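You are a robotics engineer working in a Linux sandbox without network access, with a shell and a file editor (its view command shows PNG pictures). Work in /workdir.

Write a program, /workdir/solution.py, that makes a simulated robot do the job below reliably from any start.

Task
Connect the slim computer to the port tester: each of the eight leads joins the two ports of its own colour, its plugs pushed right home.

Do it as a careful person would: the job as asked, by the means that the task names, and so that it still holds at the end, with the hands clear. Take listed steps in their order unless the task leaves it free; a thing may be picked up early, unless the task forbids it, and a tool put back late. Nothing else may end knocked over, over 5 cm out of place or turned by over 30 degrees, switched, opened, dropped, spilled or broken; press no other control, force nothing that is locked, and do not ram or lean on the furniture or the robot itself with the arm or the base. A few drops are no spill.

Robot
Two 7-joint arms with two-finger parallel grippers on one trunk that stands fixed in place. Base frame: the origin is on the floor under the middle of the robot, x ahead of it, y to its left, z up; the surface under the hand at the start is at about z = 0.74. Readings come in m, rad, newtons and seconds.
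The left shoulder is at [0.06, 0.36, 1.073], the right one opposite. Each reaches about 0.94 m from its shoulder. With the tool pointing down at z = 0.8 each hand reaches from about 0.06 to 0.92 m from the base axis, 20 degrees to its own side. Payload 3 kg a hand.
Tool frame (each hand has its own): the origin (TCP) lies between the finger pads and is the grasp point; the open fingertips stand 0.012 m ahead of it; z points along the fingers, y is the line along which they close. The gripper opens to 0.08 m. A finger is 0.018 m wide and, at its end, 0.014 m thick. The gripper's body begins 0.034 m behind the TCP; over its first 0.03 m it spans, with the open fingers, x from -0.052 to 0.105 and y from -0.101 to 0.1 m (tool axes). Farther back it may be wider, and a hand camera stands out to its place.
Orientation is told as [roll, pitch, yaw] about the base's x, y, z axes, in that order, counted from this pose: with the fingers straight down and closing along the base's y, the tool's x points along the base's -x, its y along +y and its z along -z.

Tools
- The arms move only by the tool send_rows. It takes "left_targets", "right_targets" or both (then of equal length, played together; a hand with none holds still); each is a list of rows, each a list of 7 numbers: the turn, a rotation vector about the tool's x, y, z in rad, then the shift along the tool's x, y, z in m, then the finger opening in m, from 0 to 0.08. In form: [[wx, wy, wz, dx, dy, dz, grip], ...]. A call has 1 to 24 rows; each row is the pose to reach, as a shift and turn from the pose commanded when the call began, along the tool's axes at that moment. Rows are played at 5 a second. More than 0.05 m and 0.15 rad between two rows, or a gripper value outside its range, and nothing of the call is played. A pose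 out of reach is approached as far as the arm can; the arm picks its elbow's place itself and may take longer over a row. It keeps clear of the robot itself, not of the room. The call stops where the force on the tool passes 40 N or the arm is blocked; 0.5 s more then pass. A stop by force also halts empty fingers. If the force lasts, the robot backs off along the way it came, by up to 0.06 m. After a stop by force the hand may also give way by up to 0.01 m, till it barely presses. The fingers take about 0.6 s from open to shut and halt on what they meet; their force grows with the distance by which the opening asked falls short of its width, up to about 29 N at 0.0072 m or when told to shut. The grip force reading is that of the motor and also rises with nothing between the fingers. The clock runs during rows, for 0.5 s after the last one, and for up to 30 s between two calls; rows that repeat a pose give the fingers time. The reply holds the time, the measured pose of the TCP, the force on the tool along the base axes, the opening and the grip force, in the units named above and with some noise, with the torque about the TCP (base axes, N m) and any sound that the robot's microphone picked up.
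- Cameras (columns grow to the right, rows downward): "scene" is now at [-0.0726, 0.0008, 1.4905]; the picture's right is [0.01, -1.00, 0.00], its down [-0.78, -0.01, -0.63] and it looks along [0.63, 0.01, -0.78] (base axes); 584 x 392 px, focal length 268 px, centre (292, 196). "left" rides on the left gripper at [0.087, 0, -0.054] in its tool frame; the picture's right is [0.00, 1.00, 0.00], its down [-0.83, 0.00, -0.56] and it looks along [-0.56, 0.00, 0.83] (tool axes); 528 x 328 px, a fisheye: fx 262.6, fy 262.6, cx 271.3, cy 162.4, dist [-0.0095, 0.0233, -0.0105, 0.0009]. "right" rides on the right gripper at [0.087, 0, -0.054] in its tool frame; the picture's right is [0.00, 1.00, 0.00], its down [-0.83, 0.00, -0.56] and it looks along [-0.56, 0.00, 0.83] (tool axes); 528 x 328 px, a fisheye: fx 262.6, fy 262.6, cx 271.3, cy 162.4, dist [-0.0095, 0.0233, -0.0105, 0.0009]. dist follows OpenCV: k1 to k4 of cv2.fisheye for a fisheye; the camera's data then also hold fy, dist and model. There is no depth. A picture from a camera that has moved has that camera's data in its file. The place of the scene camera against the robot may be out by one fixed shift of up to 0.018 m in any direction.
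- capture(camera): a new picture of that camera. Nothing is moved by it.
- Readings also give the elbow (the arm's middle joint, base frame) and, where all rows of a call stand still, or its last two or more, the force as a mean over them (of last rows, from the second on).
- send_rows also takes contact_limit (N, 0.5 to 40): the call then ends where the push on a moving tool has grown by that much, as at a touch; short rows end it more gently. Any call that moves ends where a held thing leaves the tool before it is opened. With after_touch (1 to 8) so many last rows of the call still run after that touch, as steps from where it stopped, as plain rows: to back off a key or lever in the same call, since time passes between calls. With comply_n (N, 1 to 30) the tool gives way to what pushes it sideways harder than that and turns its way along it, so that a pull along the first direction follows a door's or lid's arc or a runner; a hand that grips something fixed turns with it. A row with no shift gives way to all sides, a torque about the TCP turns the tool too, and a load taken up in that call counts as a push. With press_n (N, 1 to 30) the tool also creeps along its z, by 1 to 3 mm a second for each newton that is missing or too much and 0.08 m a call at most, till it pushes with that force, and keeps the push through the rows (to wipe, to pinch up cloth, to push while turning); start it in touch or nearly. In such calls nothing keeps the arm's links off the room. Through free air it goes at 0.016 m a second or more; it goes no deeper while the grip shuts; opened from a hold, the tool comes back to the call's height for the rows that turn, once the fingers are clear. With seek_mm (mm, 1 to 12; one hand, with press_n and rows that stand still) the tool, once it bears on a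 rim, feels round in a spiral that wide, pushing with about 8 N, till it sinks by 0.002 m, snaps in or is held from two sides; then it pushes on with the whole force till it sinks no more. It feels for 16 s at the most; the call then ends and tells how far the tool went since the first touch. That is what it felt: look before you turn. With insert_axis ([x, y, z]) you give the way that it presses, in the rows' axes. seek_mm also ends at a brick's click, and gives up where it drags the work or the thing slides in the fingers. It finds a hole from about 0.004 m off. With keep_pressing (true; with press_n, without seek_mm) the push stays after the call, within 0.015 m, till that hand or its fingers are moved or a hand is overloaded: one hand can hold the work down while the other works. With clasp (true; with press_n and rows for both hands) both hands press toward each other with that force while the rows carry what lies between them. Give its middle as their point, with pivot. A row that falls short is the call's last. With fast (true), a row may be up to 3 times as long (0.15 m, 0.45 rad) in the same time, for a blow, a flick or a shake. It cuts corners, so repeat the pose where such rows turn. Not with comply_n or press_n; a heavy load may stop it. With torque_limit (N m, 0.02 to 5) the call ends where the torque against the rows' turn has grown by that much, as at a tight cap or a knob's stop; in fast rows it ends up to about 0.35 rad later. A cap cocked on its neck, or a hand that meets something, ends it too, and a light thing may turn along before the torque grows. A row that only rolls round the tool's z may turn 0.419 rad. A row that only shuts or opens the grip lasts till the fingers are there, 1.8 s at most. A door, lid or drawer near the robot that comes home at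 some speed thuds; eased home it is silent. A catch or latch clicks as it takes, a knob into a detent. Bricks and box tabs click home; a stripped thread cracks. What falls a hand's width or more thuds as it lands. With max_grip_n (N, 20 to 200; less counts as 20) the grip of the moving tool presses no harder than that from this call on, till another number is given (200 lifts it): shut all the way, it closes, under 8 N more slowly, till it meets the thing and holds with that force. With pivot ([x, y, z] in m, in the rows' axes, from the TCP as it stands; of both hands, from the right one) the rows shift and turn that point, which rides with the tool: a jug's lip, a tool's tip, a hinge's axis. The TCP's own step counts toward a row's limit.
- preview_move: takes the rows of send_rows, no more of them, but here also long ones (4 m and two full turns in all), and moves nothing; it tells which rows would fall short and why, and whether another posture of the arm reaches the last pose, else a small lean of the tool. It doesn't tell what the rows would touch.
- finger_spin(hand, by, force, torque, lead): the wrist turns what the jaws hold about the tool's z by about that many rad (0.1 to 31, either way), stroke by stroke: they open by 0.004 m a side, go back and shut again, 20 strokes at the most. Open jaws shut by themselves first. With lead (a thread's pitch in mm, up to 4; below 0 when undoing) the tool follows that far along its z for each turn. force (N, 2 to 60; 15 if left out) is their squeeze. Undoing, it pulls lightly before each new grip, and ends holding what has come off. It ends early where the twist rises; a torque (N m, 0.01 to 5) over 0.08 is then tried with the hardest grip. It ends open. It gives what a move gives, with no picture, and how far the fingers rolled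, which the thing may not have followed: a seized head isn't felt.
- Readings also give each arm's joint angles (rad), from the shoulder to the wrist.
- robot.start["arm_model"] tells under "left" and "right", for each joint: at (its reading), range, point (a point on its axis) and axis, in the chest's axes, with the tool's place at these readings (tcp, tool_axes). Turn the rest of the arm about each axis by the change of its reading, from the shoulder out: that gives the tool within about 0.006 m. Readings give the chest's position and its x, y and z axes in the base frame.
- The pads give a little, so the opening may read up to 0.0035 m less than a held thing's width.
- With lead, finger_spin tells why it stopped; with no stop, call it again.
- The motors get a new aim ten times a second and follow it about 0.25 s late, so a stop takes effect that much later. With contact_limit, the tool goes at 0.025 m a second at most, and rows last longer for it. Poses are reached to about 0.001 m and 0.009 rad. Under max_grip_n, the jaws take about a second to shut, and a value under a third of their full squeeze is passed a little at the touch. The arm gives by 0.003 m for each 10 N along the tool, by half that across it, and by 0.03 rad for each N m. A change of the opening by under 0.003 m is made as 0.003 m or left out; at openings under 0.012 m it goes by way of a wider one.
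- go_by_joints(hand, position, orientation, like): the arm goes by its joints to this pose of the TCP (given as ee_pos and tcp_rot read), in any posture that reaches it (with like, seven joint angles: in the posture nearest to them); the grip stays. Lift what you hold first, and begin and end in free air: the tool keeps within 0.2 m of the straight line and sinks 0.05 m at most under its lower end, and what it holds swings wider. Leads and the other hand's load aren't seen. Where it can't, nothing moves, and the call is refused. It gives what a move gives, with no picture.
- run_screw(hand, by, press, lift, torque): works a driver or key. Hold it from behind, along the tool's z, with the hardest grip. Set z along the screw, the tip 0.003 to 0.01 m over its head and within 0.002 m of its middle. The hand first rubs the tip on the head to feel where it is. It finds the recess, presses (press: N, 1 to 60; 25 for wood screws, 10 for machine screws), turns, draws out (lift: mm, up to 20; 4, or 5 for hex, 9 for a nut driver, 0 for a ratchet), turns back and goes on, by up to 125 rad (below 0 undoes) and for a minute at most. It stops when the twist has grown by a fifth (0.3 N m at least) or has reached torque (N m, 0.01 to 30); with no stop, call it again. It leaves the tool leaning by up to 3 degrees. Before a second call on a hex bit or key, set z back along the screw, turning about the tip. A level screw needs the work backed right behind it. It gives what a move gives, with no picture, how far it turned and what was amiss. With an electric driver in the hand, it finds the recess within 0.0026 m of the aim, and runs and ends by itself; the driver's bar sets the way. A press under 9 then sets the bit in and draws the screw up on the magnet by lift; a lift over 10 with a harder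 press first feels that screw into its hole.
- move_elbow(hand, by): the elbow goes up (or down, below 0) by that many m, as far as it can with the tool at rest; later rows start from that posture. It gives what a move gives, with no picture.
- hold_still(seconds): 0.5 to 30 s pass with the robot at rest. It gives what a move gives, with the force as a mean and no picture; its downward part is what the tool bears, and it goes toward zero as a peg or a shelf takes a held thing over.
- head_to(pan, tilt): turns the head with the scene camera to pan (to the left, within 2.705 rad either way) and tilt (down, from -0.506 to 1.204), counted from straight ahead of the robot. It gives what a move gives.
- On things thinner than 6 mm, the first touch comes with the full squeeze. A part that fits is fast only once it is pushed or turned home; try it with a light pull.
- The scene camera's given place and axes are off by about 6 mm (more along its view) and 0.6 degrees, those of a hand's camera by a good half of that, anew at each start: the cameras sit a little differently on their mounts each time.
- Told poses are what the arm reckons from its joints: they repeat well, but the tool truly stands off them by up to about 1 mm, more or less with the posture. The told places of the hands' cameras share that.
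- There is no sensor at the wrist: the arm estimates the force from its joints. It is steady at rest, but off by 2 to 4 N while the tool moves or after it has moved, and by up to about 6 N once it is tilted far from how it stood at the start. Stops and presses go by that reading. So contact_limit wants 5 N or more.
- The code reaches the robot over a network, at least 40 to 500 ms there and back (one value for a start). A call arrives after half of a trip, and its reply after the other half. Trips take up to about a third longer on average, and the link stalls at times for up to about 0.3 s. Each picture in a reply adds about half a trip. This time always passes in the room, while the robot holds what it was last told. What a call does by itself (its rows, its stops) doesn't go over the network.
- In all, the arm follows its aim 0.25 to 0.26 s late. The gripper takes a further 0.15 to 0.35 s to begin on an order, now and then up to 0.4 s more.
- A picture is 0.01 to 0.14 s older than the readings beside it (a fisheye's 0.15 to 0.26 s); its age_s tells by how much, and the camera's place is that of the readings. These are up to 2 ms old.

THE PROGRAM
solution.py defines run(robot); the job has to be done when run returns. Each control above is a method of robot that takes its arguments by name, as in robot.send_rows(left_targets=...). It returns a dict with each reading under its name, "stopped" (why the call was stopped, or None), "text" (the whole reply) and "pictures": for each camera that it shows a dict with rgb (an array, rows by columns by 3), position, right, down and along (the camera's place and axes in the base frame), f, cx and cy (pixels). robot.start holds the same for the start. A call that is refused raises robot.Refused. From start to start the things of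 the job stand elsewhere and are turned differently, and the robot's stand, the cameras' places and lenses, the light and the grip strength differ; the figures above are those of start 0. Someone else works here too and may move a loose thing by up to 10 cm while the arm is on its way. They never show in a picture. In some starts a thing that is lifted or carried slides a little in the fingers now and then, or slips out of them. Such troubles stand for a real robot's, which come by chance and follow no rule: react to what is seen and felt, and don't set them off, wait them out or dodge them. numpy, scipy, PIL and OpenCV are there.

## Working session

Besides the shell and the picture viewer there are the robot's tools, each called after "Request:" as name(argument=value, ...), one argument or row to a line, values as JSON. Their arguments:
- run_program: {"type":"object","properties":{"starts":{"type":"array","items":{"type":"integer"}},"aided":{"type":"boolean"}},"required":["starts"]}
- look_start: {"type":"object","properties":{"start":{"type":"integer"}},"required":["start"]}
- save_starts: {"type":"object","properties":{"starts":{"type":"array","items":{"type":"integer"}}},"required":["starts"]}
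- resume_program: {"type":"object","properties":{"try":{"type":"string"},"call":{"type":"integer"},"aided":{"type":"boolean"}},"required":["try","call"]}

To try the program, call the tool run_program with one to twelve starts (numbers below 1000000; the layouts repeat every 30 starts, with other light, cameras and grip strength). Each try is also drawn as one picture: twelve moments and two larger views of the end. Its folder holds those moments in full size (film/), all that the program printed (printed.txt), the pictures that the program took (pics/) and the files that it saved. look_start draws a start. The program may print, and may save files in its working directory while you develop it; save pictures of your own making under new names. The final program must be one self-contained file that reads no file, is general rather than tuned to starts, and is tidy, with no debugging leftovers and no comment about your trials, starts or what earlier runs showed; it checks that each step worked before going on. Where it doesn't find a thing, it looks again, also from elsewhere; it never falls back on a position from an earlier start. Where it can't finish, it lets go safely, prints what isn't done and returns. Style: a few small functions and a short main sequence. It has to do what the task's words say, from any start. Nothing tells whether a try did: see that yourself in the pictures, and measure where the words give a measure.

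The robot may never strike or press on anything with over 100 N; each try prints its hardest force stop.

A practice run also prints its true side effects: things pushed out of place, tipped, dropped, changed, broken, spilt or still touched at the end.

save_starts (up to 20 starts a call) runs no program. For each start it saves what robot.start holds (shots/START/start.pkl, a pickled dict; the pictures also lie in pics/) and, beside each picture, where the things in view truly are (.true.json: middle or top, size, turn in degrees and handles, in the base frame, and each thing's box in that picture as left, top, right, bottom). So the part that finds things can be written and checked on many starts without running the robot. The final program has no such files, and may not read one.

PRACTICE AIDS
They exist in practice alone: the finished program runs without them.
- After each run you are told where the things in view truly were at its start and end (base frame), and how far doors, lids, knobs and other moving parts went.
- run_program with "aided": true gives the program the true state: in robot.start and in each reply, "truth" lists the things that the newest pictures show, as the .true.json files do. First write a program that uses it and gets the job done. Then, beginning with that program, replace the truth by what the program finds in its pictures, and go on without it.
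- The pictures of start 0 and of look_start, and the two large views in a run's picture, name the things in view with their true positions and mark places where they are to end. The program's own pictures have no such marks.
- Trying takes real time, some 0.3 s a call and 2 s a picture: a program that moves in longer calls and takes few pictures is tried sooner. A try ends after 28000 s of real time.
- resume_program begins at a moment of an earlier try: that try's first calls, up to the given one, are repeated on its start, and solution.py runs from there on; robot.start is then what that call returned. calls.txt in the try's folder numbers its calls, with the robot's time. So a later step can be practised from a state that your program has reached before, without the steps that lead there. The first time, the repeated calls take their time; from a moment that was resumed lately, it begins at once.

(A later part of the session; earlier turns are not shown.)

```bash
cd /workdir/dev; cat p6_ways.py
```

```text
# ---------------------------------------------------------------- ways to get at a plug

Way = namedtuple("Way", "deed cost frame width end direct", defaults=(OPEN, None, False))


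def within_reach(hand, frame):
    """A grasp, leaning if it is too far off for an upright hand, with the fingertips no lower than before."""
    tips, leaned = grid([-FINGER_WIDE / 2, FINGER_WIDE / 2], [-0.02, 0.02], [-FINGER_TIP]), hand.leaning(frame)
    return raised(leaned, place(frame, tips)[:, 2].min() - place(leaned, tips)[:, 2].min())


def grasp_at(hand, plan, plug, back, pitch, skew):
    """The grasp so far behind a plug's shoulder; it costs more where the fingers come down on other leads."""
    kind, yaw = KINDS[plug.colour], heading(plug.frame) + skew
    width = kind.width if back < kind.body + FINGER_WIDE / 2 else RELIEF_WIDTH
    width = (width + FINGER_WIDE * abs(np.sin(skew))) / np.cos(skew)
    x, y, z = place(plug.frame, (FINGER_TIP * min(pitch, 0) - back, 0, 0))
    beside = width / 2 + np.linspace(0.002, FINGER_THICK + 0.005, 12)
    crowd = crowding(plan, plug.colour, sheet(pose(x, y, z, yaw=yaw), fan(0.011, 12), np.r_[-beside, beside]))
    tips = max(z - standing_height(plug) / 2 + 0.0015, min(TABLE + CABLE, z - 0.0017) if crowd > 0.3 else 0)
    z = tips + FINGER_TIP * np.cos(pitch) + FINGER_WIDE / 2 * abs(np.sin(pitch))
    frame = within_reach(hand, pose(x, y, z, pitch=pitch, yaw=yaw))
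    return Way("move", crowd + 0.6 * abs(pitch) + abs(skew), frame, width)


def reaches_port(hand, colour, grasp):
    """Whether the hand can push a plug home with a grasp that is given in the plug's frame."""
    return hand.reaches(hand.port(colour) @ pose(0.012) @ grasp)


def upright_grasp(hand, colour, back):
    """The most upright grasp (in the plug's frame) so far behind its shoulder with which the hand reaches the port."""
    options = [pose(-back, 0, -0.005, pitch=pitch) @ pose(z=FINGER_TIP) for pitch in (0, -0.11, -0.22, -0.33)]
    return next((grasp for grasp in options if reaches_port(hand, colour, pose(0.003) @ grasp)), options[-1])


def hangs_over(hand, colour, frame):
    """Whether the cable of a lead may hang over a place once the lead is plugged in."""
    offsets = [local(owner.port(colour), frame[:3, 3]) * (1, owner.out, 1) for owner in (hand, hand.other)]
    return all(ahead > -0.2 and outward < 0.06 + min(ahead + 0.13, 0) for ahead, outward, _ in offsets)


def exposure(hand, frame):
    """From 0 to 1, how far a loose plug lies inside the loops that the leads form once they are plugged in."""
    ahead, aside, _ = local(hand.middle(), place(frame, (-0.02, 0, 0)))
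    return ramp(np.hypot(ahead / 0.25, aside / 0.29), 1.1, 0.8)


def overhung(hand, frame):
    """Whether the cables of plugs that are home hang high over a place."""
    offsets = [local(owner.port(colour), frame[:3, 3]) * (1, owner.out, 1)
               for owner in (hand, hand.other) for colour in owner.home]
    return any(ahead > -0.1 and -0.12 < outward < 0.04 for ahead, outward, _ in offsets)


def narrow_port(hand, colour):
    """Whether a plug that is home, or the other box's corner, leaves no room for a finger beside this plug's body."""
    beside = [KINDS[other].width for other in hand.home if abs(hand.order.index(other) - hand.order.index(colour)) == 1]
    ahead, aside, _ = local(hand.port(colour), place(hand.other.box, (0, hand.out * BOX_WIDTH / 2, 0)))
    room = PORT_PITCH - (KINDS[colour].width + max(beside, default=0)) / 2
    return room < FINGER_THICK + 0.0008 or ahead < -0.008 and abs(aside) < 0.045


def holding_places(hand, plan, plug):
    """Where along a plug the hand has room to hold it: as upright as may be, and leaning as its port needs."""
    body = KINDS[plug.colour].body
    best_first = [body - 0.005, body - 0.009, body - 0.001, body - 0.012, body + 0.002, 0.006, 0.001, body + 0.011]
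    for rank, back in enumerate(best_first):
        slants = [(pitch, 0) for pitch in (0, 0.17, 0.34, 0.5) if pitch < 0.17 + 40 * back]
        slants += [(0, skew) for skew in (0.4, -0.4, 0.8, -0.8) if 0.01 < back < body]
        needed = angles(upright_grasp(hand, plug.colour, back))[1]
        for options in (slants, [(needed, 0)] * bool(needed)):
            ways = (grasp_at(hand, plan, plug, back, *slant) for slant in options)
            way = next((way for way in ways if hand.fits(way.frame)), None)
            if way:
                yield back, way._replace(cost=way.cost + 0.03 * rank)


def grasps(hand, plan, plug):
    """The grasps of a plug: to insert it with, at once or after a change of grip, or only to move it."""
    kind, by_relief = KINDS[plug.colour], narrow_port(hand, plug.colour)
    covered = crowding(plan, plug.colour, sheet(plug.frame, np.linspace(-kind.body, -0.003, 24), [-0.002, 0, 0.002]))
    if covered > 0.3: note("   covered", plug.colour, hand.side, round(covered, 1))  # dbg
    for back, way in holding_places(hand, plan, plug):
        cost, on_relief = way.cost + covered, way.width == RELIEF_WIDTH
        pitch, grasp = angles(way.frame)[1] - angles(plug.frame)[1], np.linalg.inv(plug.frame) @ way.frame
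        yield way._replace(cost=cost + 1.2 + on_relief)
        most = 0.12 if on_relief else -1 if by_relief or back < 0.013 else min((back - 0.013) / 0.024, 0.4)
        direct = -0.4 < pitch < most and not on_edge(plug) and reaches_port(hand, plug.colour, grasp)
        nose_free = pitch < 0.1 and back > 0.022 and not on_relief
        if (direct or nose_free) and way.width <= kind.width and not beside_box(hand, plug):
            extra = 0.5 * (on_relief and not by_relief) if direct else 0.9 - 30 * min(back - 0.022, 0.005)
            yield way._replace(deed="insert", cost=cost + extra, direct=direct)


def nearest_box(hand, plug):
    return level(min(hand.box, hand.other.box, key=lambda box: apart(box, plug.frame)))


def beside_box(hand, plug):
    """Whether a plug lies so far back that its lead passes under a box."""
    return local(nearest_box(hand, plug), place(plug.frame, (-0.04, 0, 0)))[0] > -0.005


def hooks(plan, plug, box):
    """Where fingertips can get behind a plug or its cable (box frame), with the deed, its cost and the plug's lag."""
    x, y, _ = local(box, sheet(plug.frame, [-0.036, 0], fan(KINDS[plug.colour].width / 2, 2))).T
    yield "rake", 0.8, x.max() + 0.004, y.mean(), 0.022
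    yield "rake", 1.0, x.max() + 0.001, y.mean(), 0.022
    points, along = cable_of(plan, plug)
    x, y, _ = local(box, points).T
    for length in np.arange(0.02, min(along.max() - 0.03, 0.2), 0.02):
        stretch = np.argsort(abs(along - length))[:20]
        yield "comb", 2 + 6 * length, x[stretch].max() + 0.004, y[stretch].mean(), 0.02 + 0.5 * length


def rakes(hand, plan, plug):
    """The strokes of the fingertips that draw a plug away from a box, if it lies too near one to be grasped."""
    box = nearest_box(hand, plug)
    held = pose(*place(plug.frame, (-0.03, 0, 0))[:2], TABLE + 0.0135, yaw=heading(plug.frame))
    need = next((far for far in np.arange(0, 0.16, 0.005) if hand.fits(pose(*-far * box[:3, 0]) @ held, 0.004)), 0)
    for deed, cost, behind, side, lag in hooks(plan, plug, box) if need and not beside_box(hand, plug) else []:
        def fingertips(ahead, pitch):
            height = TABLE + (0.005 if deed == "rake" and not pitch else 0.0017) - box[2, 3]
            return box @ pose(ahead, side, height, pitch=pitch) @ pose(FINGER_WIDE / 2, 0, FINGER_TIP)

        start = next(filter(hand.fits, (fingertips(behind, pitch) for pitch in (0, -0.2, -0.4))), None)
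        lane = np.arange(-need - lag - 0.02, 0.021, 0.002) + behind, side + np.linspace(-0.02, 0.035, 14) * hand.out
        if start is not None:
            cost += crowding(plan, plug.colour, sheet(box, *lane)) + 6 * overhung(hand, start)
            yield Way(deed, cost, start, end=fingertips(behind - need - lag, 0))


def tugs(hand, plan, plug):
    """The grasps of a plug's cable by which the plug can be lifted out into the open."""
    points, along = cable_of(plan, plug)
    for length in np.arange(0.02, min(along.max() - 0.03, 0.25), 0.01):
        ahead, behind = (points[np.argsort(abs(along - length - side))[:5]].mean(0) for side in (-0.008, 0.008))
        yaw = np.arctan2(*(ahead - behind)[1::-1])
        frame = within_reach(hand, pose(*(ahead + behind)[:2] / 2, TABLE + FINGER_TIP + 0.001, yaw=yaw))
        footprint = sheet(frame, fan(0.011, 12), fan(0.026, 27))
        between_pads = sheet(frame, fan(0.014, 15), fan(0.011, 12))
        if hand.fits(frame, 0.003) and np.linalg.norm(points - frame[:3, 3], axis=1).min() < 0.008:
            crowd = crowding(plan, plug.colour, footprint) + 3 * crowding(plan, plug.colour, between_pads)
            yield Way("tug", 2.5 + 8 * length + crowd, frame, CABLE, end=pose(-0.04 - length))


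def cheapest(hand, plug, ways, barred):
    """The best way to deal with a plug; a deed grows dearer each time it is tried, most of all in the same place."""
    def weighed(way):
        repeats = sum(apart(way.frame, frame) < 0.005 for frame in hand.tried)
        too_weak = hand.pins(plug.colour) and way.width > RELIEF_WIDTH
        return way._replace(cost=way.cost + 0.8 * hand.tries[plug.colour, way.deed] + repeats + 2 * too_weak)

    barred = barred or hand.pins(plug.colour)
    allowed = [way for way in ways if not (barred and way.deed == "insert")]
    return min(map(weighed, allowed), key=lambda way: way.cost, default=None)


def free_spot(hand, plan, colour):
    """A place on the table where a plug has room round it, can be grasped and keeps its lead nearly straight."""
    spots = sheet(hand.middle(), np.arange(-0.29, -0.035, 0.005), hand.out * np.arange(0.1, 0.4, 0.01))
    spots = spots[local(hand.edge, spots)[:, 0] > 0.055]
    facing = pose(yaw=heading(hand.middle()) + hand.out * np.pi / 2)
    worth = -0.05 * np.linalg.norm(spots - hand.aim[:3, 3], axis=1)
    for layer, enough, length in ((plan.like, 0.03, 0.04), (plan.thick, 0.04, 0.04), (plan.thick, 0.015, 0.14)):
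        taken = (np.delete(layer, COLOURS.index(colour), -1).max(-1) > 0.4) | (plan.seen == 0)
        room = cv2.distanceTransform(np.uint8(~taken), cv2.DIST_L2, 3) * plan.step
        tail = sheet(facing, -np.arange(0, length + 0.01, 0.02), [0])
        worth += plan.read(room, spots[:, None] + tail).min(1).clip(0, enough)
    span = np.linalg.norm(place(facing, (-0.04, 0, 0)) + spots - hand.other.lead_end(colour)[:3, 3], axis=1)
    least, most = (0.35, LEAD - 0.1) if hand.other.held or colour in hand.other.home else (LEAD - 0.06, LEAD - 0.01)
    worth -= 0.5 * (span - most).clip(0) + 0.3 * (least - span).clip(0)
    spots = [pose(*spot) @ facing for spot in spots[np.argsort(-worth)[:600]]]
    return next((spot for spot in spots if hand.fits(spot @ pose(-0.035, 0, 0.013), 0.012)), spots[0])
```

```bash
cd /workdir/dev; cat p7_handle.py
```

```text
# ---------------------------------------------------------------- handling a plug

Held = namedtuple("Held", "colour frame width square ready")
THINNEST, ON_CABLE = 0.0045, 0.0015  # the least openings at which the fingers hold a plug, or its cable


def ease_to(hand, frame, limit=9):
    """Go gently to a pose; tell whether nothing was in the way."""
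    hand.go(frame, step=0.003, rest=1, contact_limit=limit)
    note("down", np.round(between(frame, hand.tool) * 1000, 1), hand.force, hand.joints)  # dbg
    return np.linalg.norm(between(frame, hand.tool)[:3]) < 0.0025


def seize(hand, plug, way):
    """Take a plug from above or, if the fingers land on a neighbour, sliding in from ahead; tell whether it is held."""
    hand.grip = way.width + 0.006
    hand.go(hand.above(0.09), raised(way.frame, 0.075))
    for ahead in (0, 0.05, 0.075):
        spot = pose(*ahead * level(plug.frame)[:3, 0]) @ way.frame
        if not (hand.fits(spot) and hand.reach(raised(spot, 0.016))):
            break
        if ease_to(hand, spot):
            if ahead: hand.look(); note("SLIDE", ahead)  # dbg
            return (not ahead or ease_to(hand, way.frame, 12)) and shut_on(hand, plug, way)
        hand.look()  # dbg
        hand.go(raised(spot, 0.016))
    return False


def shut_on(hand, plug, way):
    """Shut the fingers and note how the plug sits in them."""
    kind, frame = KINDS[plug.colour], plug.frame
    if way.width == RELIEF_WIDTH:
        grip_relief(hand)
        finger_fronts = place(hand.tool, grid([FINGER_WIDE / 2], [0], [0, -FINGER_TIP]))
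        frame = frame @ pose(kind.body + 0.0005 + local(frame, finger_fronts)[:, 0].max())
    else:
        hand.set_grip(0)
    frame = np.linalg.inv(hand.tool) @ frame
    (x, _, z), (roll, pitch, _) = frame[:3, 3], angles(frame)
    square = -0.0018 < hand.width - way.width < 0.0008
    sits = pose(x, 0, z, roll * (way.width == RELIEF_WIDTH and abs(roll) < 0.3), pitch)
    hand.held = Held(plug.colour, sits, hand.width, square, square and way.direct) if hand.width > THINNEST else None
    note("took", hand.side, plug.colour, hand.width, np.array([x, z, roll, pitch]), hand.force)  # dbg
    if not square or SCENES: hand.look()  # dbg
    return holds(hand)


def grip_relief(hand):
    """Shut the fingers on a strain relief, right up against the plug's body, where it is thickest."""
    last = 0
    for _ in range(3):
        hand.set_grip(RELIEF_WIDTH + 0.003)
        hand.go(pose(*0.003 * level(hand.aim)[:3, 0]) @ hand.aim, step=0.002, rest=1)
        hand.set_grip(0)
        note("   relief", hand.width)  # dbg
        if hand.width > RELIEF_WIDTH - 0.0005 or hand.width < last + 0.00015:
            break
        last = hand.width


def holds(hand, least=THINNEST):
    return hand.held is not None and hand.width > least


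def holds_ready(hand):
    """Whether the plug was taken fit to be inserted, and still sits so."""
    return holds(hand) and hand.held.ready and abs(hand.width - hand.held.width) < 0.0015


def carrying(hand, frame):
    """The hand's pose that puts the held plug at a frame."""
    return frame @ np.linalg.inv(hand.held.frame)


def work_loose(hand, turn):
    """Give way to a cable that is caught on the fingers, and slant them for it to slide off."""
    pull = np.arctan2(hand.force[1], hand.force[0])
    slack = pose(*hand.aim[:2, 3] + 0.04 * np.array([np.cos(pull), np.sin(pull)]), TABLE + 0.13, yaw=heading(hand.aim))
    pivot = pose(*slack[:3, 3], yaw=pull + turn)
    hand.grip = OPEN
    for frame in filter(hand.fits, (slack, pivot @ pose(pitch=-0.7) @ np.linalg.inv(pivot) @ slack)):
        hand.go(frame, contact_limit=TAUT + 4)


def leave(hand):
    """Take the empty hand away from the table, opening it on the way so that no lead is dragged along."""
    for turn in (0, 1.6, -1.6, 3.1) * 2:
        hand.go(hand.above(0.1), contact_limit=TAUT)
        if not hand.stopped:
            hand.grip = OPEN
            hand.go(hand.above(0.15), parking_spot(hand), contact_limit=TAUT)
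        if not hand.stopped:
            return park(hand)
        note("CAUGHT", hand.side, hand.numbers(hand.aim), hand.force); hand.look()  # dbg
        work_loose(hand, turn)
    raise Stuck(f"A lead is caught on the {hand.side} hand.")


def peels(hand, colour):
    return hand.tries[colour, "peel"] + hand.other.tries[colour, "peel"]


def may_peel(hand, colour):
    """Whether a lead may be drawn out by one end: nothing is plugged in yet, and it has not been tried too often."""
    return not (hand.home or hand.other.home) and peels(hand, colour) < 6


def peel(hand):
    """If the lead in hand is held fast by a box, draw it out sideways, folding it back along the box's face."""
    ahead, aside, _ = local(hand.middle(), hand.aim[:3, 3]) * (1, hand.out, 1)
    route = [(ahead - 0.08, aside), (-0.16, aside - 0.2), (-0.28, aside - 0.2), (-0.28, min(aside, 0.36))]
    if hand.pins(hand.lead):
        hand.tries[hand.lead, "peel"] += 1
        spots = place(hand.middle(), [(np.clip(x, -0.28, ahead), hand.out * y, 0.05) for x, y in route])
        haul({hand: [pose(*spot, yaw=heading(hand.aim)) for spot in spots]})
        note("PEELED", hand.width, hand.force); hand.look()  # dbg


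def put_down(hand, spot):
    """Carry the held plug low, first away from the boxes, and lay it down as near a spot as its lead allows."""
    kind = KINDS[hand.held.colour]
    height = kind.height if hand.held.square else kind.width
    at = carrying(hand, pose(*spot[:2, 3], TABLE + height / 2 + 0.0005, yaw=heading(spot)))
    fingertips = place(at, grid(fan(FINGER_WIDE / 2, 2), [0], [-FINGER_TIP]))
    at = raised(at, max(TABLE + 0.0015 - fingertips[:, 2].min(), 0))
    over = raised(at, 0.055)
    clear = pose(min(over[0, 3], hand.aim[0, 3]), hand.aim[1, 3], over[2, 3], 0, *angles(hand.aim)[1:])
    haul({hand: [clear, over, raised(at, 0.015)]})
    hand.go(raised(hand.aim, at[2, 3] - hand.aim[2, 3]), step=0.004, contact_limit=8)
    hand.lies[hand.held.colour] = level(hand.tool @ hand.held.frame)
    note("put", hand.numbers(at), np.round(between(at, hand.tool) * 1000, 1), hand.width)  # dbg


def rake(hand, way):
    hand.grip = 0.006
    hand.go(hand.above(0.11), raised(way.frame, 0.1))
    if hand.reach(raised(way.frame, 0.02)):
        hand.go(way.frame, step=0.004, rest=1, contact_limit=12)
        note("rake down", np.round(between(way.frame, hand.tool) * 1000, 1), hand.force, round(apart(way.frame, way.end), 3))  # dbg
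        hand.look()  # dbg
        hand.go(raised(way.end, max(hand.tool[2, 3] - way.end[2, 3] - 0.002, 0)), step=0.008, contact_limit=20)
        hand.look()  # dbg
    hand.go(raised(hand.aim, 0.015), step=0.005)


def tethered(hand, frame, length):
    """The pose, drawn in so that this much cable reaches it; once loops hang, the other end must not be dragged."""
    if not (hand.home or hand.other.home):
        return frame
    offset = (frame - hand.other.lead_end(hand.lead))[:3, 3]
    return pose(*offset * min(length / np.linalg.norm(offset) - 1, 0)) @ frame


def tug(hand, way, spot):
    """Lift a plug by its cable and lower it onto a spot."""
    hand.grip = 0.018
    if hand.go(hand.above(0.11), raised(way.frame, 0.09), raised(way.frame, 0.03), step=0.03):
        hand.go(way.frame, step=0.003, rest=1, contact_limit=9)
        hand.set_grip(0)
        note("tug", hand.width, np.round(between(way.frame, hand.tool) * 1000, 1), hand.numbers(way.frame), hand.numbers(spot), way.end[0, 3])  # dbg
        hand.look()  # dbg
        if hand.width > ON_CABLE and haul({hand: [raised(hand.aim, 0.04)]}, step=0.003):
            peel(hand)
            down, height = raised(spot @ way.end, 0.03), min(-way.end[0, 3], 0.2)
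            halfway = pose(*(hand.aim + down)[:2, 3] / 2, TABLE + 0.03 + height, yaw=heading(hand.aim))
            route = (halfway, raised(down @ pose(0.03), height), down)
            haul({hand: [tethered(hand, frame, LEAD + way.end[0, 3] - 0.04) for frame in route]}, step=0.003)
        hand.look()  # dbg


def ease_back(hand, plan, plugs):
    """If the hand's box stands on a lead, note which one and push the box back a little; tell whether it was pushed."""
    lifted = place(hand.box, SLOTS[[0, -1]])[:, 2].max() - TABLE - PORT_HEIGHT
    leads = overlaps(hand, plan, plugs).items()
    colour, depths = max(leads, key=lambda lead: lead[1].max(), default=(None, np.full(2, -1)))
    hand.pinned = colour if lifted > 0.0022 and depths.max() > -0.02 and may_peel(hand, colour) else None
    length = min(max(depths.max(), 0) + 0.01, 0.036 - apart(hand.box, hand.first_box))
    note("overlap", hand.side, np.round(np.array([depths[0], depths[-1], lifted, depths.max()]) * 1000, 1), hand.pinned)  # dbg
    if not hand.pinned or peels(hand, colour) or hand.tries["box"] >= 3 or length < 0.005:
        return False
    touch = level(hand.box) @ pose(0, np.clip(depths[-1] - depths[0], -0.04, 0.04), 0.016)
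    slanted = pose(pitch=-0.5) @ pose(-FINGER_WIDE / 2, 0, FINGER_TIP)
    before, after = (touch @ pose(ahead) @ slanted for ahead in (-0.01, length + 0.004))
    park(hand.other)
    hand.grip = 0
    hand.go(hand.above(0.15), raised(before, 0.07), before, step=0.025)
    hand.tries["box"] += 1 if hand.go(after, step=0.002, rest=1, contact_limit=33) else 3
    note("shoved", np.round((hand.tool - after)[:3, 3] * 1000, 1), hand.force)  # dbg
    hand.go(before, step=0.015)
    return True


def take_back(hand, plug, overlap):
    """Grip a plug as its port needs, clear of the other hand's fingers, which reach so far along it."""
    kind = KINDS[plug.colour]
    back, width = max(kind.body - 0.005, overlap + FINGER_WIDE / 2 + 0.006), kind.width
    if narrow_port(hand, plug.colour):
        back, width = kind.body + FINGER_WIDE / 2 + 0.002, RELIEF_WIDTH
    way = Way("insert", 0, plug.frame @ upright_grasp(hand, plug.colour, back), width, direct=True)
    hand.reach(way.frame)
    hand.look()  # dbg
    shut_on(hand, plug, way)


def hand_over(hand):
    """The other hand takes the held plug by its nose, which squares it, turns it flat if need be and gives it back."""
    helper, colour, meeting = hand.other, hand.held.colour, hand.tool @ hand.held.frame
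    kind, overlap = KINDS[colour], min(-np.linalg.inv(hand.held.frame)[0, 3] - FINGER_WIDE / 2 - 0.006, 0.014)
    nose = pose(FINGER_TIP - overlap, pitch=np.pi / 2) @ pose(yaw=hand.out * np.pi / 2)
    helper.grip = 0.032
    if helper.go(meeting @ pose(0.07) @ nose, step=0.03) and helper.reach(meeting @ nose):
        helper.set_grip(0)
        note("regrip", helper.width, hand.width, np.round(between(meeting @ nose, helper.tool) * 1000, 1), helper.force, helper.joints, hand.joints)  # dbg
        helper.look()  # dbg
        if helper.width > kind.height - 0.003:
            hand.set_grip(0.032)
            hand.held = None
            helper.go(helper.aim, rest=2)
            turn = hand.out * np.pi / 2 * (not kind.round and helper.width > (kind.width + kind.height) / 2 - 0.0007)
            helper.go(*(helper.aim @ pose(yaw=yaw) for yaw in np.linspace(0, turn, 14)), rest=2)
            note("regrip2", helper.width, turn, helper.joints)  # dbg
            take_back(hand, Plug(colour, helper.tool @ np.linalg.inv(nose @ pose(yaw=turn)), 1), overlap)
        helper.set_grip(0.032)
    helper.go(helper.aim @ pose(z=0.07), step=0.015)
    park(helper)


def regrip(hand):
    """Offer the held plug to the other hand, for a new grip on it; tell whether it is then fit to be inserted."""
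    offer = carrying(hand, hand.middle() @ pose(-0.17, hand.out * 0.12, 0.13, pitch=-0.75, yaw=-hand.out * np.pi / 2))
    hand.held, straight = hand.held._replace(ready=False), hand.joints[5] < 0.9
    if straight:  # a wrist this straight would flip over on the way
        hand.read(hand.robot.move_elbow(hand=hand.side, by=-0.13))
    offered = haul({hand: [hand.above(0.12), level(offer)]}) and hand.go(offer, rest=2, contact_limit=hand.pull() + 6)
    if offered and holds(hand):
        hand_over(hand)
    waiting = holds(hand) and gather([hand])
    if straight:
        hand.read(hand.robot.move_elbow(hand=hand.side, by=0.13))
    return waiting and holds_ready(hand)


def gather(hands):
    """Carry the held plugs together to where they wait in front of their boxes."""
    def route(hand):
        wait = carrying(hand, hand.middle() @ pose(-0.13, hand.out * 0.22, 0.09, yaw=hand.out * 0.6))
        return [pose(*0.2 * (wait - hand.aim)[:2, 3]) @ hand.above(0.09), wait]

    return haul({hand: route(hand) for hand in hands})


def check_grip(hand, view):
    """Allow for what the held plug has moved in the fingers; tell whether it is fit to be inserted."""
    held = hand.held
    higher, roll, ragged = front_edge(view, Plug(held.colour, hand.tool @ held.frame, 1))
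    note("   edge", round(higher * 1000, 1), round(roll, 3), round(ragged * 1000, 2))  # dbg
    flat, doubt = not KINDS[held.colour].round, 0.01 if hand.width < 0.007 else 0.025
    if abs(higher) > 0.0035 or flat and (ragged > 0.00025 or abs(roll) > 0.18):
        return False
    higher, roll = higher - np.clip(higher, -0.0007, 0.0007), roll - np.clip(roll, -doubt, doubt)
    hand.held = held._replace(frame=held.frame @ pose(z=higher, roll=flat * roll))
    return True


def wiggle(hand):
    """Take the hand once round a small oval along the box's face."""
    oval = [hand.box[:3, 1:3] @ (0.0012 * np.cos(t), 0.0018 * np.sin(t)) for t in np.arange(9) * np.pi / 4]
    hand.go(*(pose(*shift) @ hand.aim for shift in oval), hand.aim)


def push(hand, home, latched=False):
    """Push the held plug straight in, step by step, and wiggle it if it jams; tell how far it is past home."""
    hand.heard.discard("snap")
    axis, idle, rim = hand.box[:3, 0], hand.force, 0.002 - KINDS[hand.held.colour].tip
    ahead = depth = (hand.aim - home)[:3, 3] @ axis
    jams = 0
    for _ in range(20):
        force, gain = (idle - hand.force) @ axis, (hand.tool - home)[:3, 3] @ axis - depth
        depth, jams = depth + gain, jams + 1 if force > 16.5 and gain < 0.0005 else 0
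        note("   push", np.round(ahead * 1000, 1), np.round((hand.tool - home)[:3, 3] @ hand.box[:3, :3] * 1000, 1), np.round(hand.force @ hand.box[:3, :3], 1), hand.width, jams)  # dbg
        enough = 12 if latched or "snap" in hand.heard else 11 if depth < rim else 30
        if depth > 0.0035 or jams == 3 or force > enough:
            break
        if jams:
            wiggle(hand)
        step = np.clip((20 - force) / 2800, 0, 0.002)
        ahead += step
        if not hand.go(raised(pose(*ahead * axis) @ home, SAG * max(force + 1400 * step, 0)), rest=1):
            break
    hand.go(hand.tool, rest=1)
    return depth


def feel_way_in(hand):
    """Try the port's middle and then round it; tell whether the plug snapped home."""
    colour = hand.held.colour
    for offset in ((0, 0), (0, 0.0015), (0, -0.0015), (0.0015, 0), (-0.0015, 0)):
        port = hand.port(colour) @ pose(0, *offset)
        if not hand.reach(carrying(hand, port @ pose(-KINDS[colour].tip - 0.002))) or not holds_ready(hand):
            break
        depth = push(hand, carrying(hand, port))
        note("pushed", hand.side, colour, offset, round(depth * 1000, 1), hand.heard)  # dbg
        if "snap" in hand.heard or depth > 0:
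            return "snap" in hand.heard
        hand.look()  # dbg
    return False


def release(hand):
    """Open the fingers no wider than the neighbouring plugs allow, and slip them off upward."""
    hand.set_grip(max(hand.width + 0.0031, 0.016 if hand.width < 0.007 else 0.012))
    hand.held = None
    hand.go(raised(hand.aim, 0.024), step=0.004)
    note("   off", hand.force)  # dbg


def plug_in(hand):
    """Put the held plug into its port, let go of it and park; if it will not snap home, go back to wait."""
    colour = hand.held.colour
    tip = KINDS[colour].tip
    hover = raised(carrying(hand, hand.port(colour) @ pose(-0.025)), 0.065)
    if haul({hand: [hover]}) and hand.go(hover, rest=1) and holds_ready(hand):
        view = hand.look()
        if follow_box(hand, view) and check_grip(hand, view):
            if haul({hand: [carrying(hand, hand.port(colour) @ pose(-tip - 0.008))]}) and feel_way_in(hand):
                hand.home.add(colour)
                release(hand)
                leave(hand)
                return True
            hand.go(pose(*-(tip + 0.012) * hand.box[:3, 0]) @ hand.aim, step=0.005)
    gather([hand])
    return False


def press_home(hand, colour, gap, aside):
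    """Take a plug that has crept out of its port by its strain relief and push it back; tell whether it was there."""
    plug = Plug(colour, hand.port(colour) @ pose(-gap, aside - np.clip(aside, -0.002, 0.002)), 1)
    grasp = upright_grasp(hand, colour, KINDS[colour].body + 0.013)
    way = Way("insert", 0, raised(plug.frame @ grasp, -0.001), RELIEF_WIDTH)
    hand.grip = 0.016
    hand.go(hand.above(0.12), raised(way.frame, 0.07), raised(way.frame, 0.02), step=0.02)
    note("PRESS", hand.side, colour, gap, aside)  # dbg
    if hand.go(way.frame, step=0.003, rest=1, contact_limit=9) and shut_on(hand, plug, way):
        push(hand, carrying(hand, hand.port(colour)), latched=gap < 0.004)
    there = hand.width > ON_CABLE
    release(hand)
    return there
```

```bash
cd /workdir/dev; cat p4_hand.py; cat p8_main.py; cat ../tmp/off2.py
```

```text
# ---------------------------------------------------------------- the hands

ARM, WRIST, POSTURE = 0.716, (0.088, 0.207), [-0.7, -0.3, 0.8, 2.3, 0.35, 0.9, -0.3]
HULL = np.vstack([grid(fan(0.016, 5), fan(0.095, 19), [0.033]),
                  grid(fan(0.025, 7), fan(0.103, 19), [0.052]),
                  grid(fan(0.032, 7), fan(0.103, 19), [0.075]),
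                  grid([-0.07, -0.05, 0.03, 0.054], [-0.024, 0, 0.024], [0.044]),
                  np.linspace((-0.088, -0.026, 0.044), (-0.108, -0.026, 0.062), 5),
                  np.linspace((-0.088, 0.026, 0.044), (-0.108, 0.026, 0.062), 5),
                  grid([-0.01, 0.01], [-0.027, 0.027], [-0.012, 0.005]), grid([-0.01, 0.01], [-0.04, 0.04], [0.02])])


class Stuck(Exception):
    """The job cannot go on."""


class Hand:
    """One arm with its camera and its box. Its frame has x ahead of the camera and z up the hand."""

    def __init__(self, robot, side):
        self.robot, self.side, self.out = robot, side, 1 if side == "left" else -1
        self.shoulder = pose(*np.add(robot.start["chest position"], robot.start["arm_model"][side]["point"][0]))
        self.other = self.box = self.first_box = self.edge = None
        self.mount, self.order, self.home, self.proud = np.zeros(6), [], set(), set()
        self.grip, self.lead, self.held, self.pinned = OPEN, None, None, None
        self.heard, self.tries, self.tried, self.lies = set(), Counter(), [], {}
        self.read(robot.start)
        self.aim, self.yaw, self.stopped = self.tool, heading(self.tool), False

    def read(self, reply):
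        self.tool = pose(*reply[f"{self.side}_ee_pos"], *reply[f"{self.side}_tcp_rot"])
        self.force = np.array(reply[f"{self.side}_wrist_force"])
        self.width, self.joints = reply[f"{self.side}_width"], np.array(reply[f"{self.side}_joint angles"])
        self.listen(reply)

    def listen(self, reply):
        """A plug snaps as it goes home and pops as it comes out."""
        sounds = "".join(line for line in reply["text"].splitlines() if line.startswith("heard"))
        self.heard.update(sound for sound in ("snap", "pop") if sound in sounds)

    def bearing(self, frame):
        """The direction from the shoulder to a pose."""
        ahead, aside = frame[:2, 3] - self.shoulder[:2, 3]
        return np.arctan2(aside, ahead)

    def reaches(self, frame, margin=0.005):
        """Whether the arm is long enough for a pose, going by where its wrist would be."""
        x, y, z = local(frame, self.shoulder[:3, 3])
        return np.hypot(np.hypot(x, y) - WRIST[0], z - WRIST[1]) < ARM - margin

    def leaning(self, frame):
        """The pose, leaning toward the shoulder as far as it must to be within reach."""
        pivot = pose(*frame[:3, 3], yaw=self.bearing(frame))
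        leaned = (pivot @ pose(pitch=-lean) @ np.linalg.inv(pivot) @ frame for lean in np.arange(0, 0.6, 0.02))
        return next((option for option in leaned if self.reaches(option, 0)), frame)

    def numbers(self, frame, last_yaw=0.0):
        """A pose as six numbers, with the yaw counted so that the wrist gets there from the last one."""
        roll, pitch, yaw = angles(frame)
        yaws = yaw + 2 * np.pi * np.arange(-1, 2)
        strain = np.maximum(abs(self.out * (yaws - self.bearing(frame)) + 0.6) - 2.9, 0)
        return np.array([*frame[:3, 3], roll, pitch, yaws[np.argmin(abs(yaws - last_yaw) + 12 * strain)]])

    def rows(self, frames):
        changes = [between(self.aim @ FINGERS_DOWN, frame @ FINGERS_DOWN) for frame in frames]
        return [[*map(float, change[3:]), *map(float, change[:3]), float(self.grip)] for change in changes]

    def played(self, frames, reply):
        """Take in the reply to these poses; tell whether the hand went all the way."""
        self.read(reply)
        short = "out of reach" in reply["text"] and np.linalg.norm(between(frames[-1], self.tool)) > 0.003
        self.stopped = bool(reply["stopped"])
        self.aim = self.tool if self.stopped or short else frames[-1]
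        self.yaw = np.unwrap([self.yaw, *map(heading, frames), heading(self.aim)])[-1]
        return not (self.stopped or short)

    def go(self, *frames, **how):
        return move({self: frames}, **how)

    def reach(self, goal):
        """Go to a pose in free air and take out what the arm misses it by."""
        arrived = self.go(goal, step=0.02, rest=1)
        miss = between(self.aim, self.tool)
        if arrived and (np.linalg.norm(miss[:3]) > 0.0009 or np.linalg.norm(miss[3:]) > 0.012):
            self.aim = self.aim @ twist(0.7 * miss)
            arrived = self.go(goal, rest=1)
        return arrived

        self.grip = opening
        return self.go(self.aim, rest=3)

    def above(self, height):
        """The present pose, at least so high over the table."""
        return raised(self.aim, max(TABLE + height - self.aim[2, 3], 0))

    def look(self):
        reply = self.robot.capture(camera=self.side)
        self.listen(reply)
        view = View(reply["pictures"][self.side], self.mount)
        for side in (1, -1):
            span = side * (self.width / 2 + np.array([-0.002, FINGER_THICK + 0.003]))
            view.hide(self.tool, [-0.011, 0.011], span, [-FINGER_TIP - 0.002, 0.01])
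            view.hide(self.tool, [-0.011, 0.011], span + side * 0.012, [0.006, 0.04])
        return view

    def port(self, colour):
        return self.box @ pose(*SLOTS[self.order.index(colour)])

    def lead_end(self, colour):
        """Where the cable of a lead ends on this hand's side, as last known."""
        if self.held:
            return self.aim @ pose(-0.02)
        if colour in self.home:
            return self.port(colour) @ pose(-0.06)
        return self.lies.get(colour, self.box @ pose(-0.2)) @ pose(-0.04)

    def pins(self, colour):
        """Whether a lead is under one of the boxes, or has an end where no hand can get at it."""
        return colour in (self.pinned, self.other.pinned)

    def pull(self):
        """How hard the lead in hand may be drawn: least when its other end is home, more when it has snagged before."""
        if self.lead in self.other.home:
            return TAUT
        return min(TAUT + 2 * self.tries[self.lead, "snag"], 2 * TAUT) if self.home or self.other.home else 3 * TAUT

    def middle(self):
        """The frame on the table between the two boxes' faces."""
        yaw = 0 if self.edge is None else heading(self.edge)
        return pose(*(self.box[:2, 3] + self.other.box[:2, 3]) / 2, TABLE, yaw=yaw)

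    def off_shoulder(self, frame, least=0.28):
        """The pose, moved ahead if the arm cannot fold that far."""
        ahead, aside = frame[:2, 3] - self.shoulder[:2, 3]
        return pose(max(np.sqrt(max(least ** 2 - aside ** 2, 0)) - ahead, 0)) @ frame

    def fits(self, frame, margin=0.0):
        """Whether the hand can stand at a pose, clear of the boxes, their plugs and the things at the sides."""
        hull = place(frame, HULL)
        for hand in (self, self.other):
            x, y, z = local(hand.box, hull).T
            over_box = (x > -0.002 - margin) & (x < BOX_DEPTH) & (abs(y) < BOX_WIDTH / 2 + 0.003 + margin)
            if (z[over_box] < TOP + 0.003).any():
                return False
            for colour in hand.home:
                aside = abs(y - SLOTS[hand.order.index(colour), 1])
                over_plug = (x > -0.034 - margin) & (x < 0) & (aside < 0.016 + margin)
                if (z[over_plug] < KINDS[colour].height / 2 + 0.001).any():
                    return False
        within = abs(local(self.middle(), hull)[:, 1]).max() < ROOM + 0.04 - margin
        return within and apart(frame, self.shoulder) > 0.225 + margin and self.reaches(frame, 0)


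def move(routes, step=0.045, rest=0, **limits):
    """Take each hand through its poses, all in step; tell whether they got there."""
    hands = list(routes)
    tracks = {hand: [np.r_[hand.aim[:3, 3], angles(hand.aim)[:2], hand.yaw]] for hand in hands}
    for goals in zip(*routes.values()):
        last = {hand: track[-1] for hand, track in tracks.items()}
        legs = {hand: hand.numbers(hand.leaning(goal), last[hand][5]) - last[hand] for hand, goal in zip(hands, goals)}
        count = max(int(max(np.linalg.norm(leg[:3]) / step, abs(leg[3:]).sum() / 0.14)) + 1 for leg in legs.values())
        for hand, leg in legs.items():
            tracks[hand] += [last[hand] + leg * (i + 1) / count for i in range(count)]
    tracks = {hand: [pose(*at) for at in track[1:] + track[-1:] * rest] for hand, track in tracks.items()}
    for first in range(0, len(tracks[hands[0]]), 22):
        parts = {hand: track[first:first + 22] for hand, track in tracks.items()}
        reply = hands[0].robot.send_rows(**{f"{h.side}_targets": h.rows(part) for h, part in parts.items()}, **limits)
        if not all([hand.played(part, reply) for hand, part in parts.items()]):
            return False
    return True


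def haul(routes, step=0.02):
    """Move with a lead in tow; if it goes taut, stop and give it some slack."""
    starts = {hand: hand.aim for hand in routes}
    if move(routes, step, contact_limit=max(hand.pull() for hand in routes)):
        return True
    for hand in routes:
        hand.tries[hand.lead, "snag"] += 1
    note("TAUT", *[x for h in routes for x in (h.side, h.numbers(starts[h])[:3].round(3), h.numbers(h.aim).round(3), h.force)])  # dbg
    for h in routes: h.look()  # dbg
    move({hand: [pose(*0.25 * (start - hand.aim)[:3, 3]) @ hand.aim] for hand, start in starts.items()}, step=0.02)
    return False


def parking_spot(hand):
    return pose(0.48, hand.out * 0.5, TABLE + 0.28)


def park(*hands):
    """Take the hands out of the way, and the arms back to their usual posture."""
    move({hand: [hand.above(0.2), parking_spot(hand)] for hand in hands}, step=0.04)
    for hand in hands:
        if abs(hand.joints - POSTURE).max() > 0.9:
            with suppress(hand.robot.Refused):
                spot = parking_spot(hand)[:3, 3].tolist()
                hand.read(hand.robot.go_by_joints(hand=hand.side, position=spot, orientation=[0, 0, 0], like=POSTURE))
                hand.aim, hand.yaw = hand.tool, heading(hand.tool)


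def box_looks(hand):
    return [pose(x, hand.out * y, TABLE + 0.26) for x, y in ((0.55, 0.16), (0.62, 0.1), (0.48, 0.22), (0.66, 0.2))]


def study_box(hand, first_look):
    """Find the hand's box, read its colours and calibrate the camera on it."""
    hand.go(first_look, rest=2)
    box, score = spot_box(hand.look(), pose(*first_look[:2, 3] + (0.12, 0), TABLE + PORT_HEIGHT), wide=True)
    if score < 3 or hand.out * box[1, 3] < 0:
        return False
    views, boxes, order = [], [], None
    for stand in BOX_VIEWS:
        hand.go(level(box) @ pose(*stand), rest=2)
        views.append(hand.look())
        boxes.append(locate_box(views[-1], boxes[0] if boxes else box, order)[0])
        box = pose(*boxes[0][:2, 3], TABLE + PORT_HEIGHT, yaw=heading(boxes[0]))
        order = port_colours(views[0], boxes[0])
    hand.go(hand.above(0.2))
    mount, box, error = calibrate(views, boxes)
    note(hand.side, round(score, 1), "".join(c[:3] for c in order), np.round(mount * 1000, 1), hand.numbers(box), round(error, 2), np.max([agreement(v, box, order) for v in views], 0).round(1))  # dbg
    if error < 0.45 and agreement(views[0], box, order).mean() > 0.6 and abs(box[2, 3] - TABLE - PORT_HEIGHT) < 0.016:
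        hand.mount, hand.box, hand.first_box, hand.order = mount, box, box, order
    return hand.box is not None


def follow_box(hand, view):
    """Bring the box's frame up to date, searching ever wider; tell whether the view shows the box."""
    box, support = fit_box(view, hand.box, KNOWN_BOX)
    for yaw, enough in ((0, 115), (0.55, 55), (-0.55, 55)):
        if support < enough or agreement(view, box, hand.order).mean() < 0.3:
            box, support = locate_box(view, hand.box @ pose(yaw=yaw), hand.order, wide=True)
    note("box", hand.side, support, np.round(between(hand.box, box) * 1000, 1), round(float(agreement(view, box, hand.order).mean()), 2))  # dbg
    if support < 55 or agreement(view, box, hand.order).mean() < 0.3:
        return False
    hand.box = box
    return True
# ---------------------------------------------------------------- the job

End = namedtuple("End", "hand plug way")
MOST_STEPS = 90


def loose_plugs(hands, plan, plugs, colour):
    """Each hand's loose plug of a lead, going by the likeliest ones seen."""
    free = [hand for hand in hands if colour not in hand.home]
    likely = sorted((plug for plug in plugs if free and plug.colour == colour),
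                    key=lambda plug: -plug.score - 0.7 * min(cable_of(plan, plug)[1].max(), 0.45))
    seen = sorted(likely[:len(free)], key=lambda plug: -plug.frame[1, 3])
    if len(seen) < len(free) and seen and local(hands[0].middle(), seen[0].frame[:3, 3])[1] < 0:
        free.reverse()
    found = dict(zip(free, seen))
    for hand, plug in found.items():
        hand.lies[colour] = plug.frame
    for hand in free:
        if hand not in found or found[hand].score < CLEAR:
            found[hand] = cable_end(hand, plan, colour, found.get(hand))
            hand.lies[colour] = found[hand].frame
    return found


def cable_end(hand, plan, colour, doubtful):
    """A doubtful plug, unless the cable runs on well past it; else a plug where the cable goes out of sight."""
    points, along = trace(plan, colour, hand.other.lead_end(colour))
    if doubtful:
        near = np.linalg.norm(points - doubtful.frame[:3, 3], axis=1) < 0.05
        if not near.any() or along.max() - along[near].max() < 0.05:
            return doubtful
    return Plug(colour, pose(*points[along.argmax()], yaw=heading(hand.box) + hand.out * np.pi / 2) @ pose(0.04), 0)


def loose_ends(hands, plan, plugs):
    """The loose plugs, each with its best way, if any; one where loops will hang also with a way to move it."""
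    for colour in COLOURS:
        found = loose_plugs(hands, plan, plugs, colour)
        cramped = len(found) == 2 and apart(*(plug.frame for plug in found.values())) < 0.42
        for hand, plug in found.items():
            ways = [*grasps(hand, plan, plug), *rakes(hand, plan, plug)] if plug.score else []
            ways += tugs(hand, plan, plug)
            way = cheapest(hand, plug, ways, cramped and hand.out * local(hand.middle(), plug.frame[:3, 3])[1] < 0.28)
            note("  end", colour, hand.side, round(plug.score, 2), np.round([*local(hand.middle(), plug.frame[:3, 3])[:2], heading(plug.frame)], 3), *((way.deed, round(way.cost, 2)) if way else ["NO WAY"]))  # dbg
            yield End(hand, plug, way)
            moves = hand.tries[colour, "move"] + hand.tries[colour, "tug"]
            if way and way.deed == "insert" and exposure(hand, plug.frame) > 0.5 and moves < 2:
                yield End(hand, plug, cheapest(hand, plug, ways, True))


def job_cost(job):
    """First a lead that is pinned or half in, then plugs near the boxes, then easy leads that won't cover plugs."""
    hand, plug, way = job[0]
    ahead, aside, _ = local(hand.middle(), [end.plug.frame[:3, 3] for end in job]).T
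    cost = max(end.way.cost + 4 * max(1.1 - end.plug.score, 0) for end in job) - 4 * abs(aside).mean() - 3 * ahead.max()
    cost -= 8 * (plug.colour in hand.other.home) + 20 * hand.pins(plug.colour) + 4 * (plug.colour == hand.pinned)
    cost -= 4 * beside_box(hand, plug) + 1.2 * (ahead.max() > -0.145)
    cost -= 4 * max(exposure(hand, end.plug.frame) for end in job)
    if way.deed != "insert":
        return cost - 6 * (ahead.max() > -0.125)
    others = [frame for owner in (hand, hand.other) for colour, frame in owner.lies.items()
              if colour not in {plug.colour, *owner.home}]
    return cost + sum((1 + 3 * exposure(hand, frame)) * hangs_over(hand, plug.colour, frame) for frame in others)


def jobs_in_sight(hands, plan, plugs):
    """What can be taken next: all the loose ends of one lead, or one end that has to be freed first."""
    ends = list(loose_ends(hands, plan, plugs))
    stranded = [end for end in ends if not end.way and may_peel(end.hand, end.plug.colour)]
    if stranded and not any(hand.pinned for hand in hands):
        stranded[0].hand.pinned = stranded[0].plug.colour
        note("STRANDED", stranded[0].hand.side, stranded[0].plug.colour)  # dbg
        return jobs_in_sight(hands, plan, plugs)
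    ends = [end for end in ends if end.way]
    jobs = [[end] for end in ends if end.way.deed != "insert"]
    for colour in COLOURS:
        ready = [end for end in ends if end.plug.colour == colour and end.way.deed == "insert"]
        if ready and len(ready) == sum(colour not in hand.home for hand in hands):
            jobs.append(sorted(ready, key=lambda end: -end.way.cost))
    return jobs


def take_up(end, plan):
    """Look closely at a plug and lift it, or draw it into the open; tell whether it is held to be inserted."""
    hand, plug, way = end
    note("JOB", hand.side, plug.colour, way.deed, round(way.cost, 2))  # dbg
    if way.deed not in ("tug", "comb"):
        plug, near = examine(hand, plug)
        doubts = hand.tries[end.plug.colour, "look"]
        unsure = plug is None or plug.score < 0.65 - 0.04 * doubts
        hand.tries[end.plug.colour, "look"] += unsure
        if plug is None or unsure and not doubts:
            way = None
        else:
            ways = [*grasps(hand, near, plug), *rakes(hand, plan, plug)]
            way = cheapest(hand, plug, ways, way.deed != "insert" or unsure)
        note("WAY", way and (way.deed, round(way.cost, 2), way.width, np.round(between(level(plug.frame), way.frame)[[0, 2, 4]], 4)))  # dbg
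    hand.lead = end.plug.colour
    done = [way.deed] if way else ["insert", "move", "rake"]
    hand.tries.update({(hand.lead, end.way.deed): 0.5, **{(hand.lead, deed): 1 for deed in done}})
    hand.tried.append((way or end.way).frame)
    if way and way.deed in ("rake", "comb"):
        rake(hand, way)
    elif way and way.deed == "tug":
        tug(hand, way, free_spot(hand, plan, plug.colour))
    elif way and seize(hand, plug, way):
        return haul({hand: [raised(hand.aim, 0.03)]}) and holds(hand) and way.deed == "insert"
    return False


def lay_aside(hand, plan):
    """Put down what the hand holds, even if the plug has slid out to its cable, and park."""
    if holds(hand, ON_CABLE):
        peel(hand)
    if holds(hand, ON_CABLE):
        put_down(hand, free_spot(hand, plan, hand.held.colour))
    hand.held = None
    hand.set_grip(np.clip(hand.width + 0.006, 0.012, OPEN))
    leave(hand)


def do_job(job, plan):
    """Take the ends and plug them in; one that will not go in is gripped anew with the help of the other hand."""
    hands = [end.hand for end in job]
    park(hands[0].other)
    taken = all(take_up(end, plan) for end in job) and gather(hands)
    if taken:
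        hands = [hand for hand in hands if not (holds_ready(hand) and plug_in(hand))]
    for hand in hands:
        helped = taken and not hand.other.held
        if not (helped and any(holds(hand) and regrip(hand) and plug_in(hand) for _ in range(2))):
            lay_aside(hand, plan)


def inspect(hand):
    """Look at each plug that was put in and push back those that have crept out; tell whether all were right home."""
    park(hand.other)
    seats = {colour: look_at_port(hand, colour) for colour in hand.order if colour in hand.home}
    hand.proud = {colour for colour, seat in seats.items() if seat and seat[0] > 0.0015}
    faults = [colour for colour, seat in seats.items()
              if seat is None or colour in hand.proud and hand.tries[colour, "press"] < 3]
    for colour in faults:
        hand.tries[colour, "press"] += 1
        if seats[colour] is None or not press_home(hand, colour, *seats[colour]):
            hand.home.remove(colour)
    hand.heard.clear()
    return not faults


def advance(hands):
    """Look, and do one step of the job; tell whether there may be more to do."""
    plan, plugs = survey(hands)
    if any(ease_back(hand, plan, plugs) for hand in hands):
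        return True
    job = min(jobs_in_sight(hands, plan, plugs), key=job_cost, default=None)
    if job is None or any("pop" in hand.heard for hand in hands):
        intact = all([inspect(hand) for hand in hands])
        return job is not None or not intact
    do_job(job, plan)
    checkpoint(hands)  # dbg
    return True


def find_box(hand):
    if not any(study_box(hand, look) for look in box_looks(hand)):
        raise Stuck(f"No box with eight coloured ports is seen on the {hand.side}.")
    park(hand)


def give_up(hand):
    """Lay down whatever the hand holds, and draw it back gently."""
    if holds(hand):
        put_down(hand, hand.middle() @ pose(-0.2, hand.out * 0.25, yaw=hand.out * np.pi / 2))
    hand.set_grip(max(hand.width, 0.03))
    hand.go(hand.above(0.15), parking_spot(hand), contact_limit=TAUT)


def report(hand):
    missing = [colour for colour in COLOURS if colour not in hand.home - hand.proud]
    if missing:
        print(f"Not plugged right home on the {hand.side}:", ", ".join(missing))


def run(robot):
    hands = left, right = Hand(robot, "left"), Hand(robot, "right")
    left.other, right.other = right, left
    try:
        park(*hands)
        for hand in hands:
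            find_box(hand)
        find_edge(hands)
        if all(advance(hands) for _ in range(MOST_STEPS)):
            for hand in hands:
                inspect(hand)
        park(*hands)
    except (Stuck, robot.Refused) as trouble:
        print("Stopped:", trouble)
        for hand in hands:
            give_up(hand)
    for hand in hands:
        report(hand)
exec(open('/workdir/dev/off.py').read())
def setup(run,n):
    """hands and the plan of the survey that ended at picture n"""
    P,fits,cps,view=load(run)
    L=open(f'/workdir/runs/{run}/log.txt').read()
    edge=pose(*map(float,re.search(r'table edge \[(.*?)\]',L)[1].split()))
    first=max(k for k,_ in [(0,0)]+cps if k<n)
    st=next((c for k,c in cps if k>=n),cps[-1][1]); homes=next(c for k,c in reversed(cps) if k<n)
    hands=[]
    for side,(m,b,o,_),(_,_,_,home) in zip(('left','right'),st,homes):
        h=Hand.__new__(Hand); h.side=side; h.out=1 if side=='left' else -1; h.shoulder=pose(0.06,h.out*0.36,1.073)
        h.mount,h.box,h.order,h.home=np.array(m),pose(*b),o,set(home); h.edge=edge
        h.held=h.pinned=h.lead=None; h.tries=Counter(); h.tried=[]; h.lies={}; h.aim=parking_spot(h); hands.append(h)
    hands[0].other,hands[1].other=hands[1],hands[0]
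    views=[]
    for k in range(n-8,n):
        if k<first: continue
        p=P[str(k)]; v=view(k); tool=pose(*p['tcp'],*p['rot'])
        for side in (1,-1):
            span = side * (p['w'] / 2 + np.array([-0.002, FINGER_THICK + 0.003]))
            v.hide(tool, [-0.011, 0.011], span, [-FINGER_TIP - 0.002, 0.01]); v.hide(tool, [-0.011, 0.011], span + side * 0.012, [0.006, 0.04])
        views.append(v)
    plan,plugs=table_plan(hands[0],views,hands[0].middle(), (-0.36, 0.12), (-ROOM - 0.05, ROOM + 0.05), 0.001)
    return hands,plan,plugs
if __name__=='__main__':
  for n in (249,260,288):
    hands,plan,plugs=setup('059_start471',n); h=hands[0]
    plug=loose_plugs(hands,plan,plugs,'blue')[h]
    pts,along=cable_of(plan,plug); print(n,plug.frame[:3,3],heading(plug.frame),plug.score,len(pts),along.max(),beside_box(h,plug))
    print(pts[np.argsort(along)][::max(len(pts)//12,1),:2].T, np.sort(along)[::max(len(pts)//12,1)])
    for w in [*grasps(h,plan,plug),*rakes(h,plan,plug),*tugs(h,plan,plug)]: print(w.deed,round(w.cost,2),w.frame[:3,3],round(heading(w.frame),2))
    like=plan.like[...,COLOURS.index('blue')]; cv2.imwrite(f'tmp/l{n}.png',np.uint8(np.dstack([like,cv2.blur(like,(3,3))>0.3,plan.thick[...,2]])*255)[::-1,::-1][:330,100:600])
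  cv2.imwrite('tmp/a.png',np.hstack([cv2.imread(f'tmp/l{n}.png') for n in (249,260,288)]))
```

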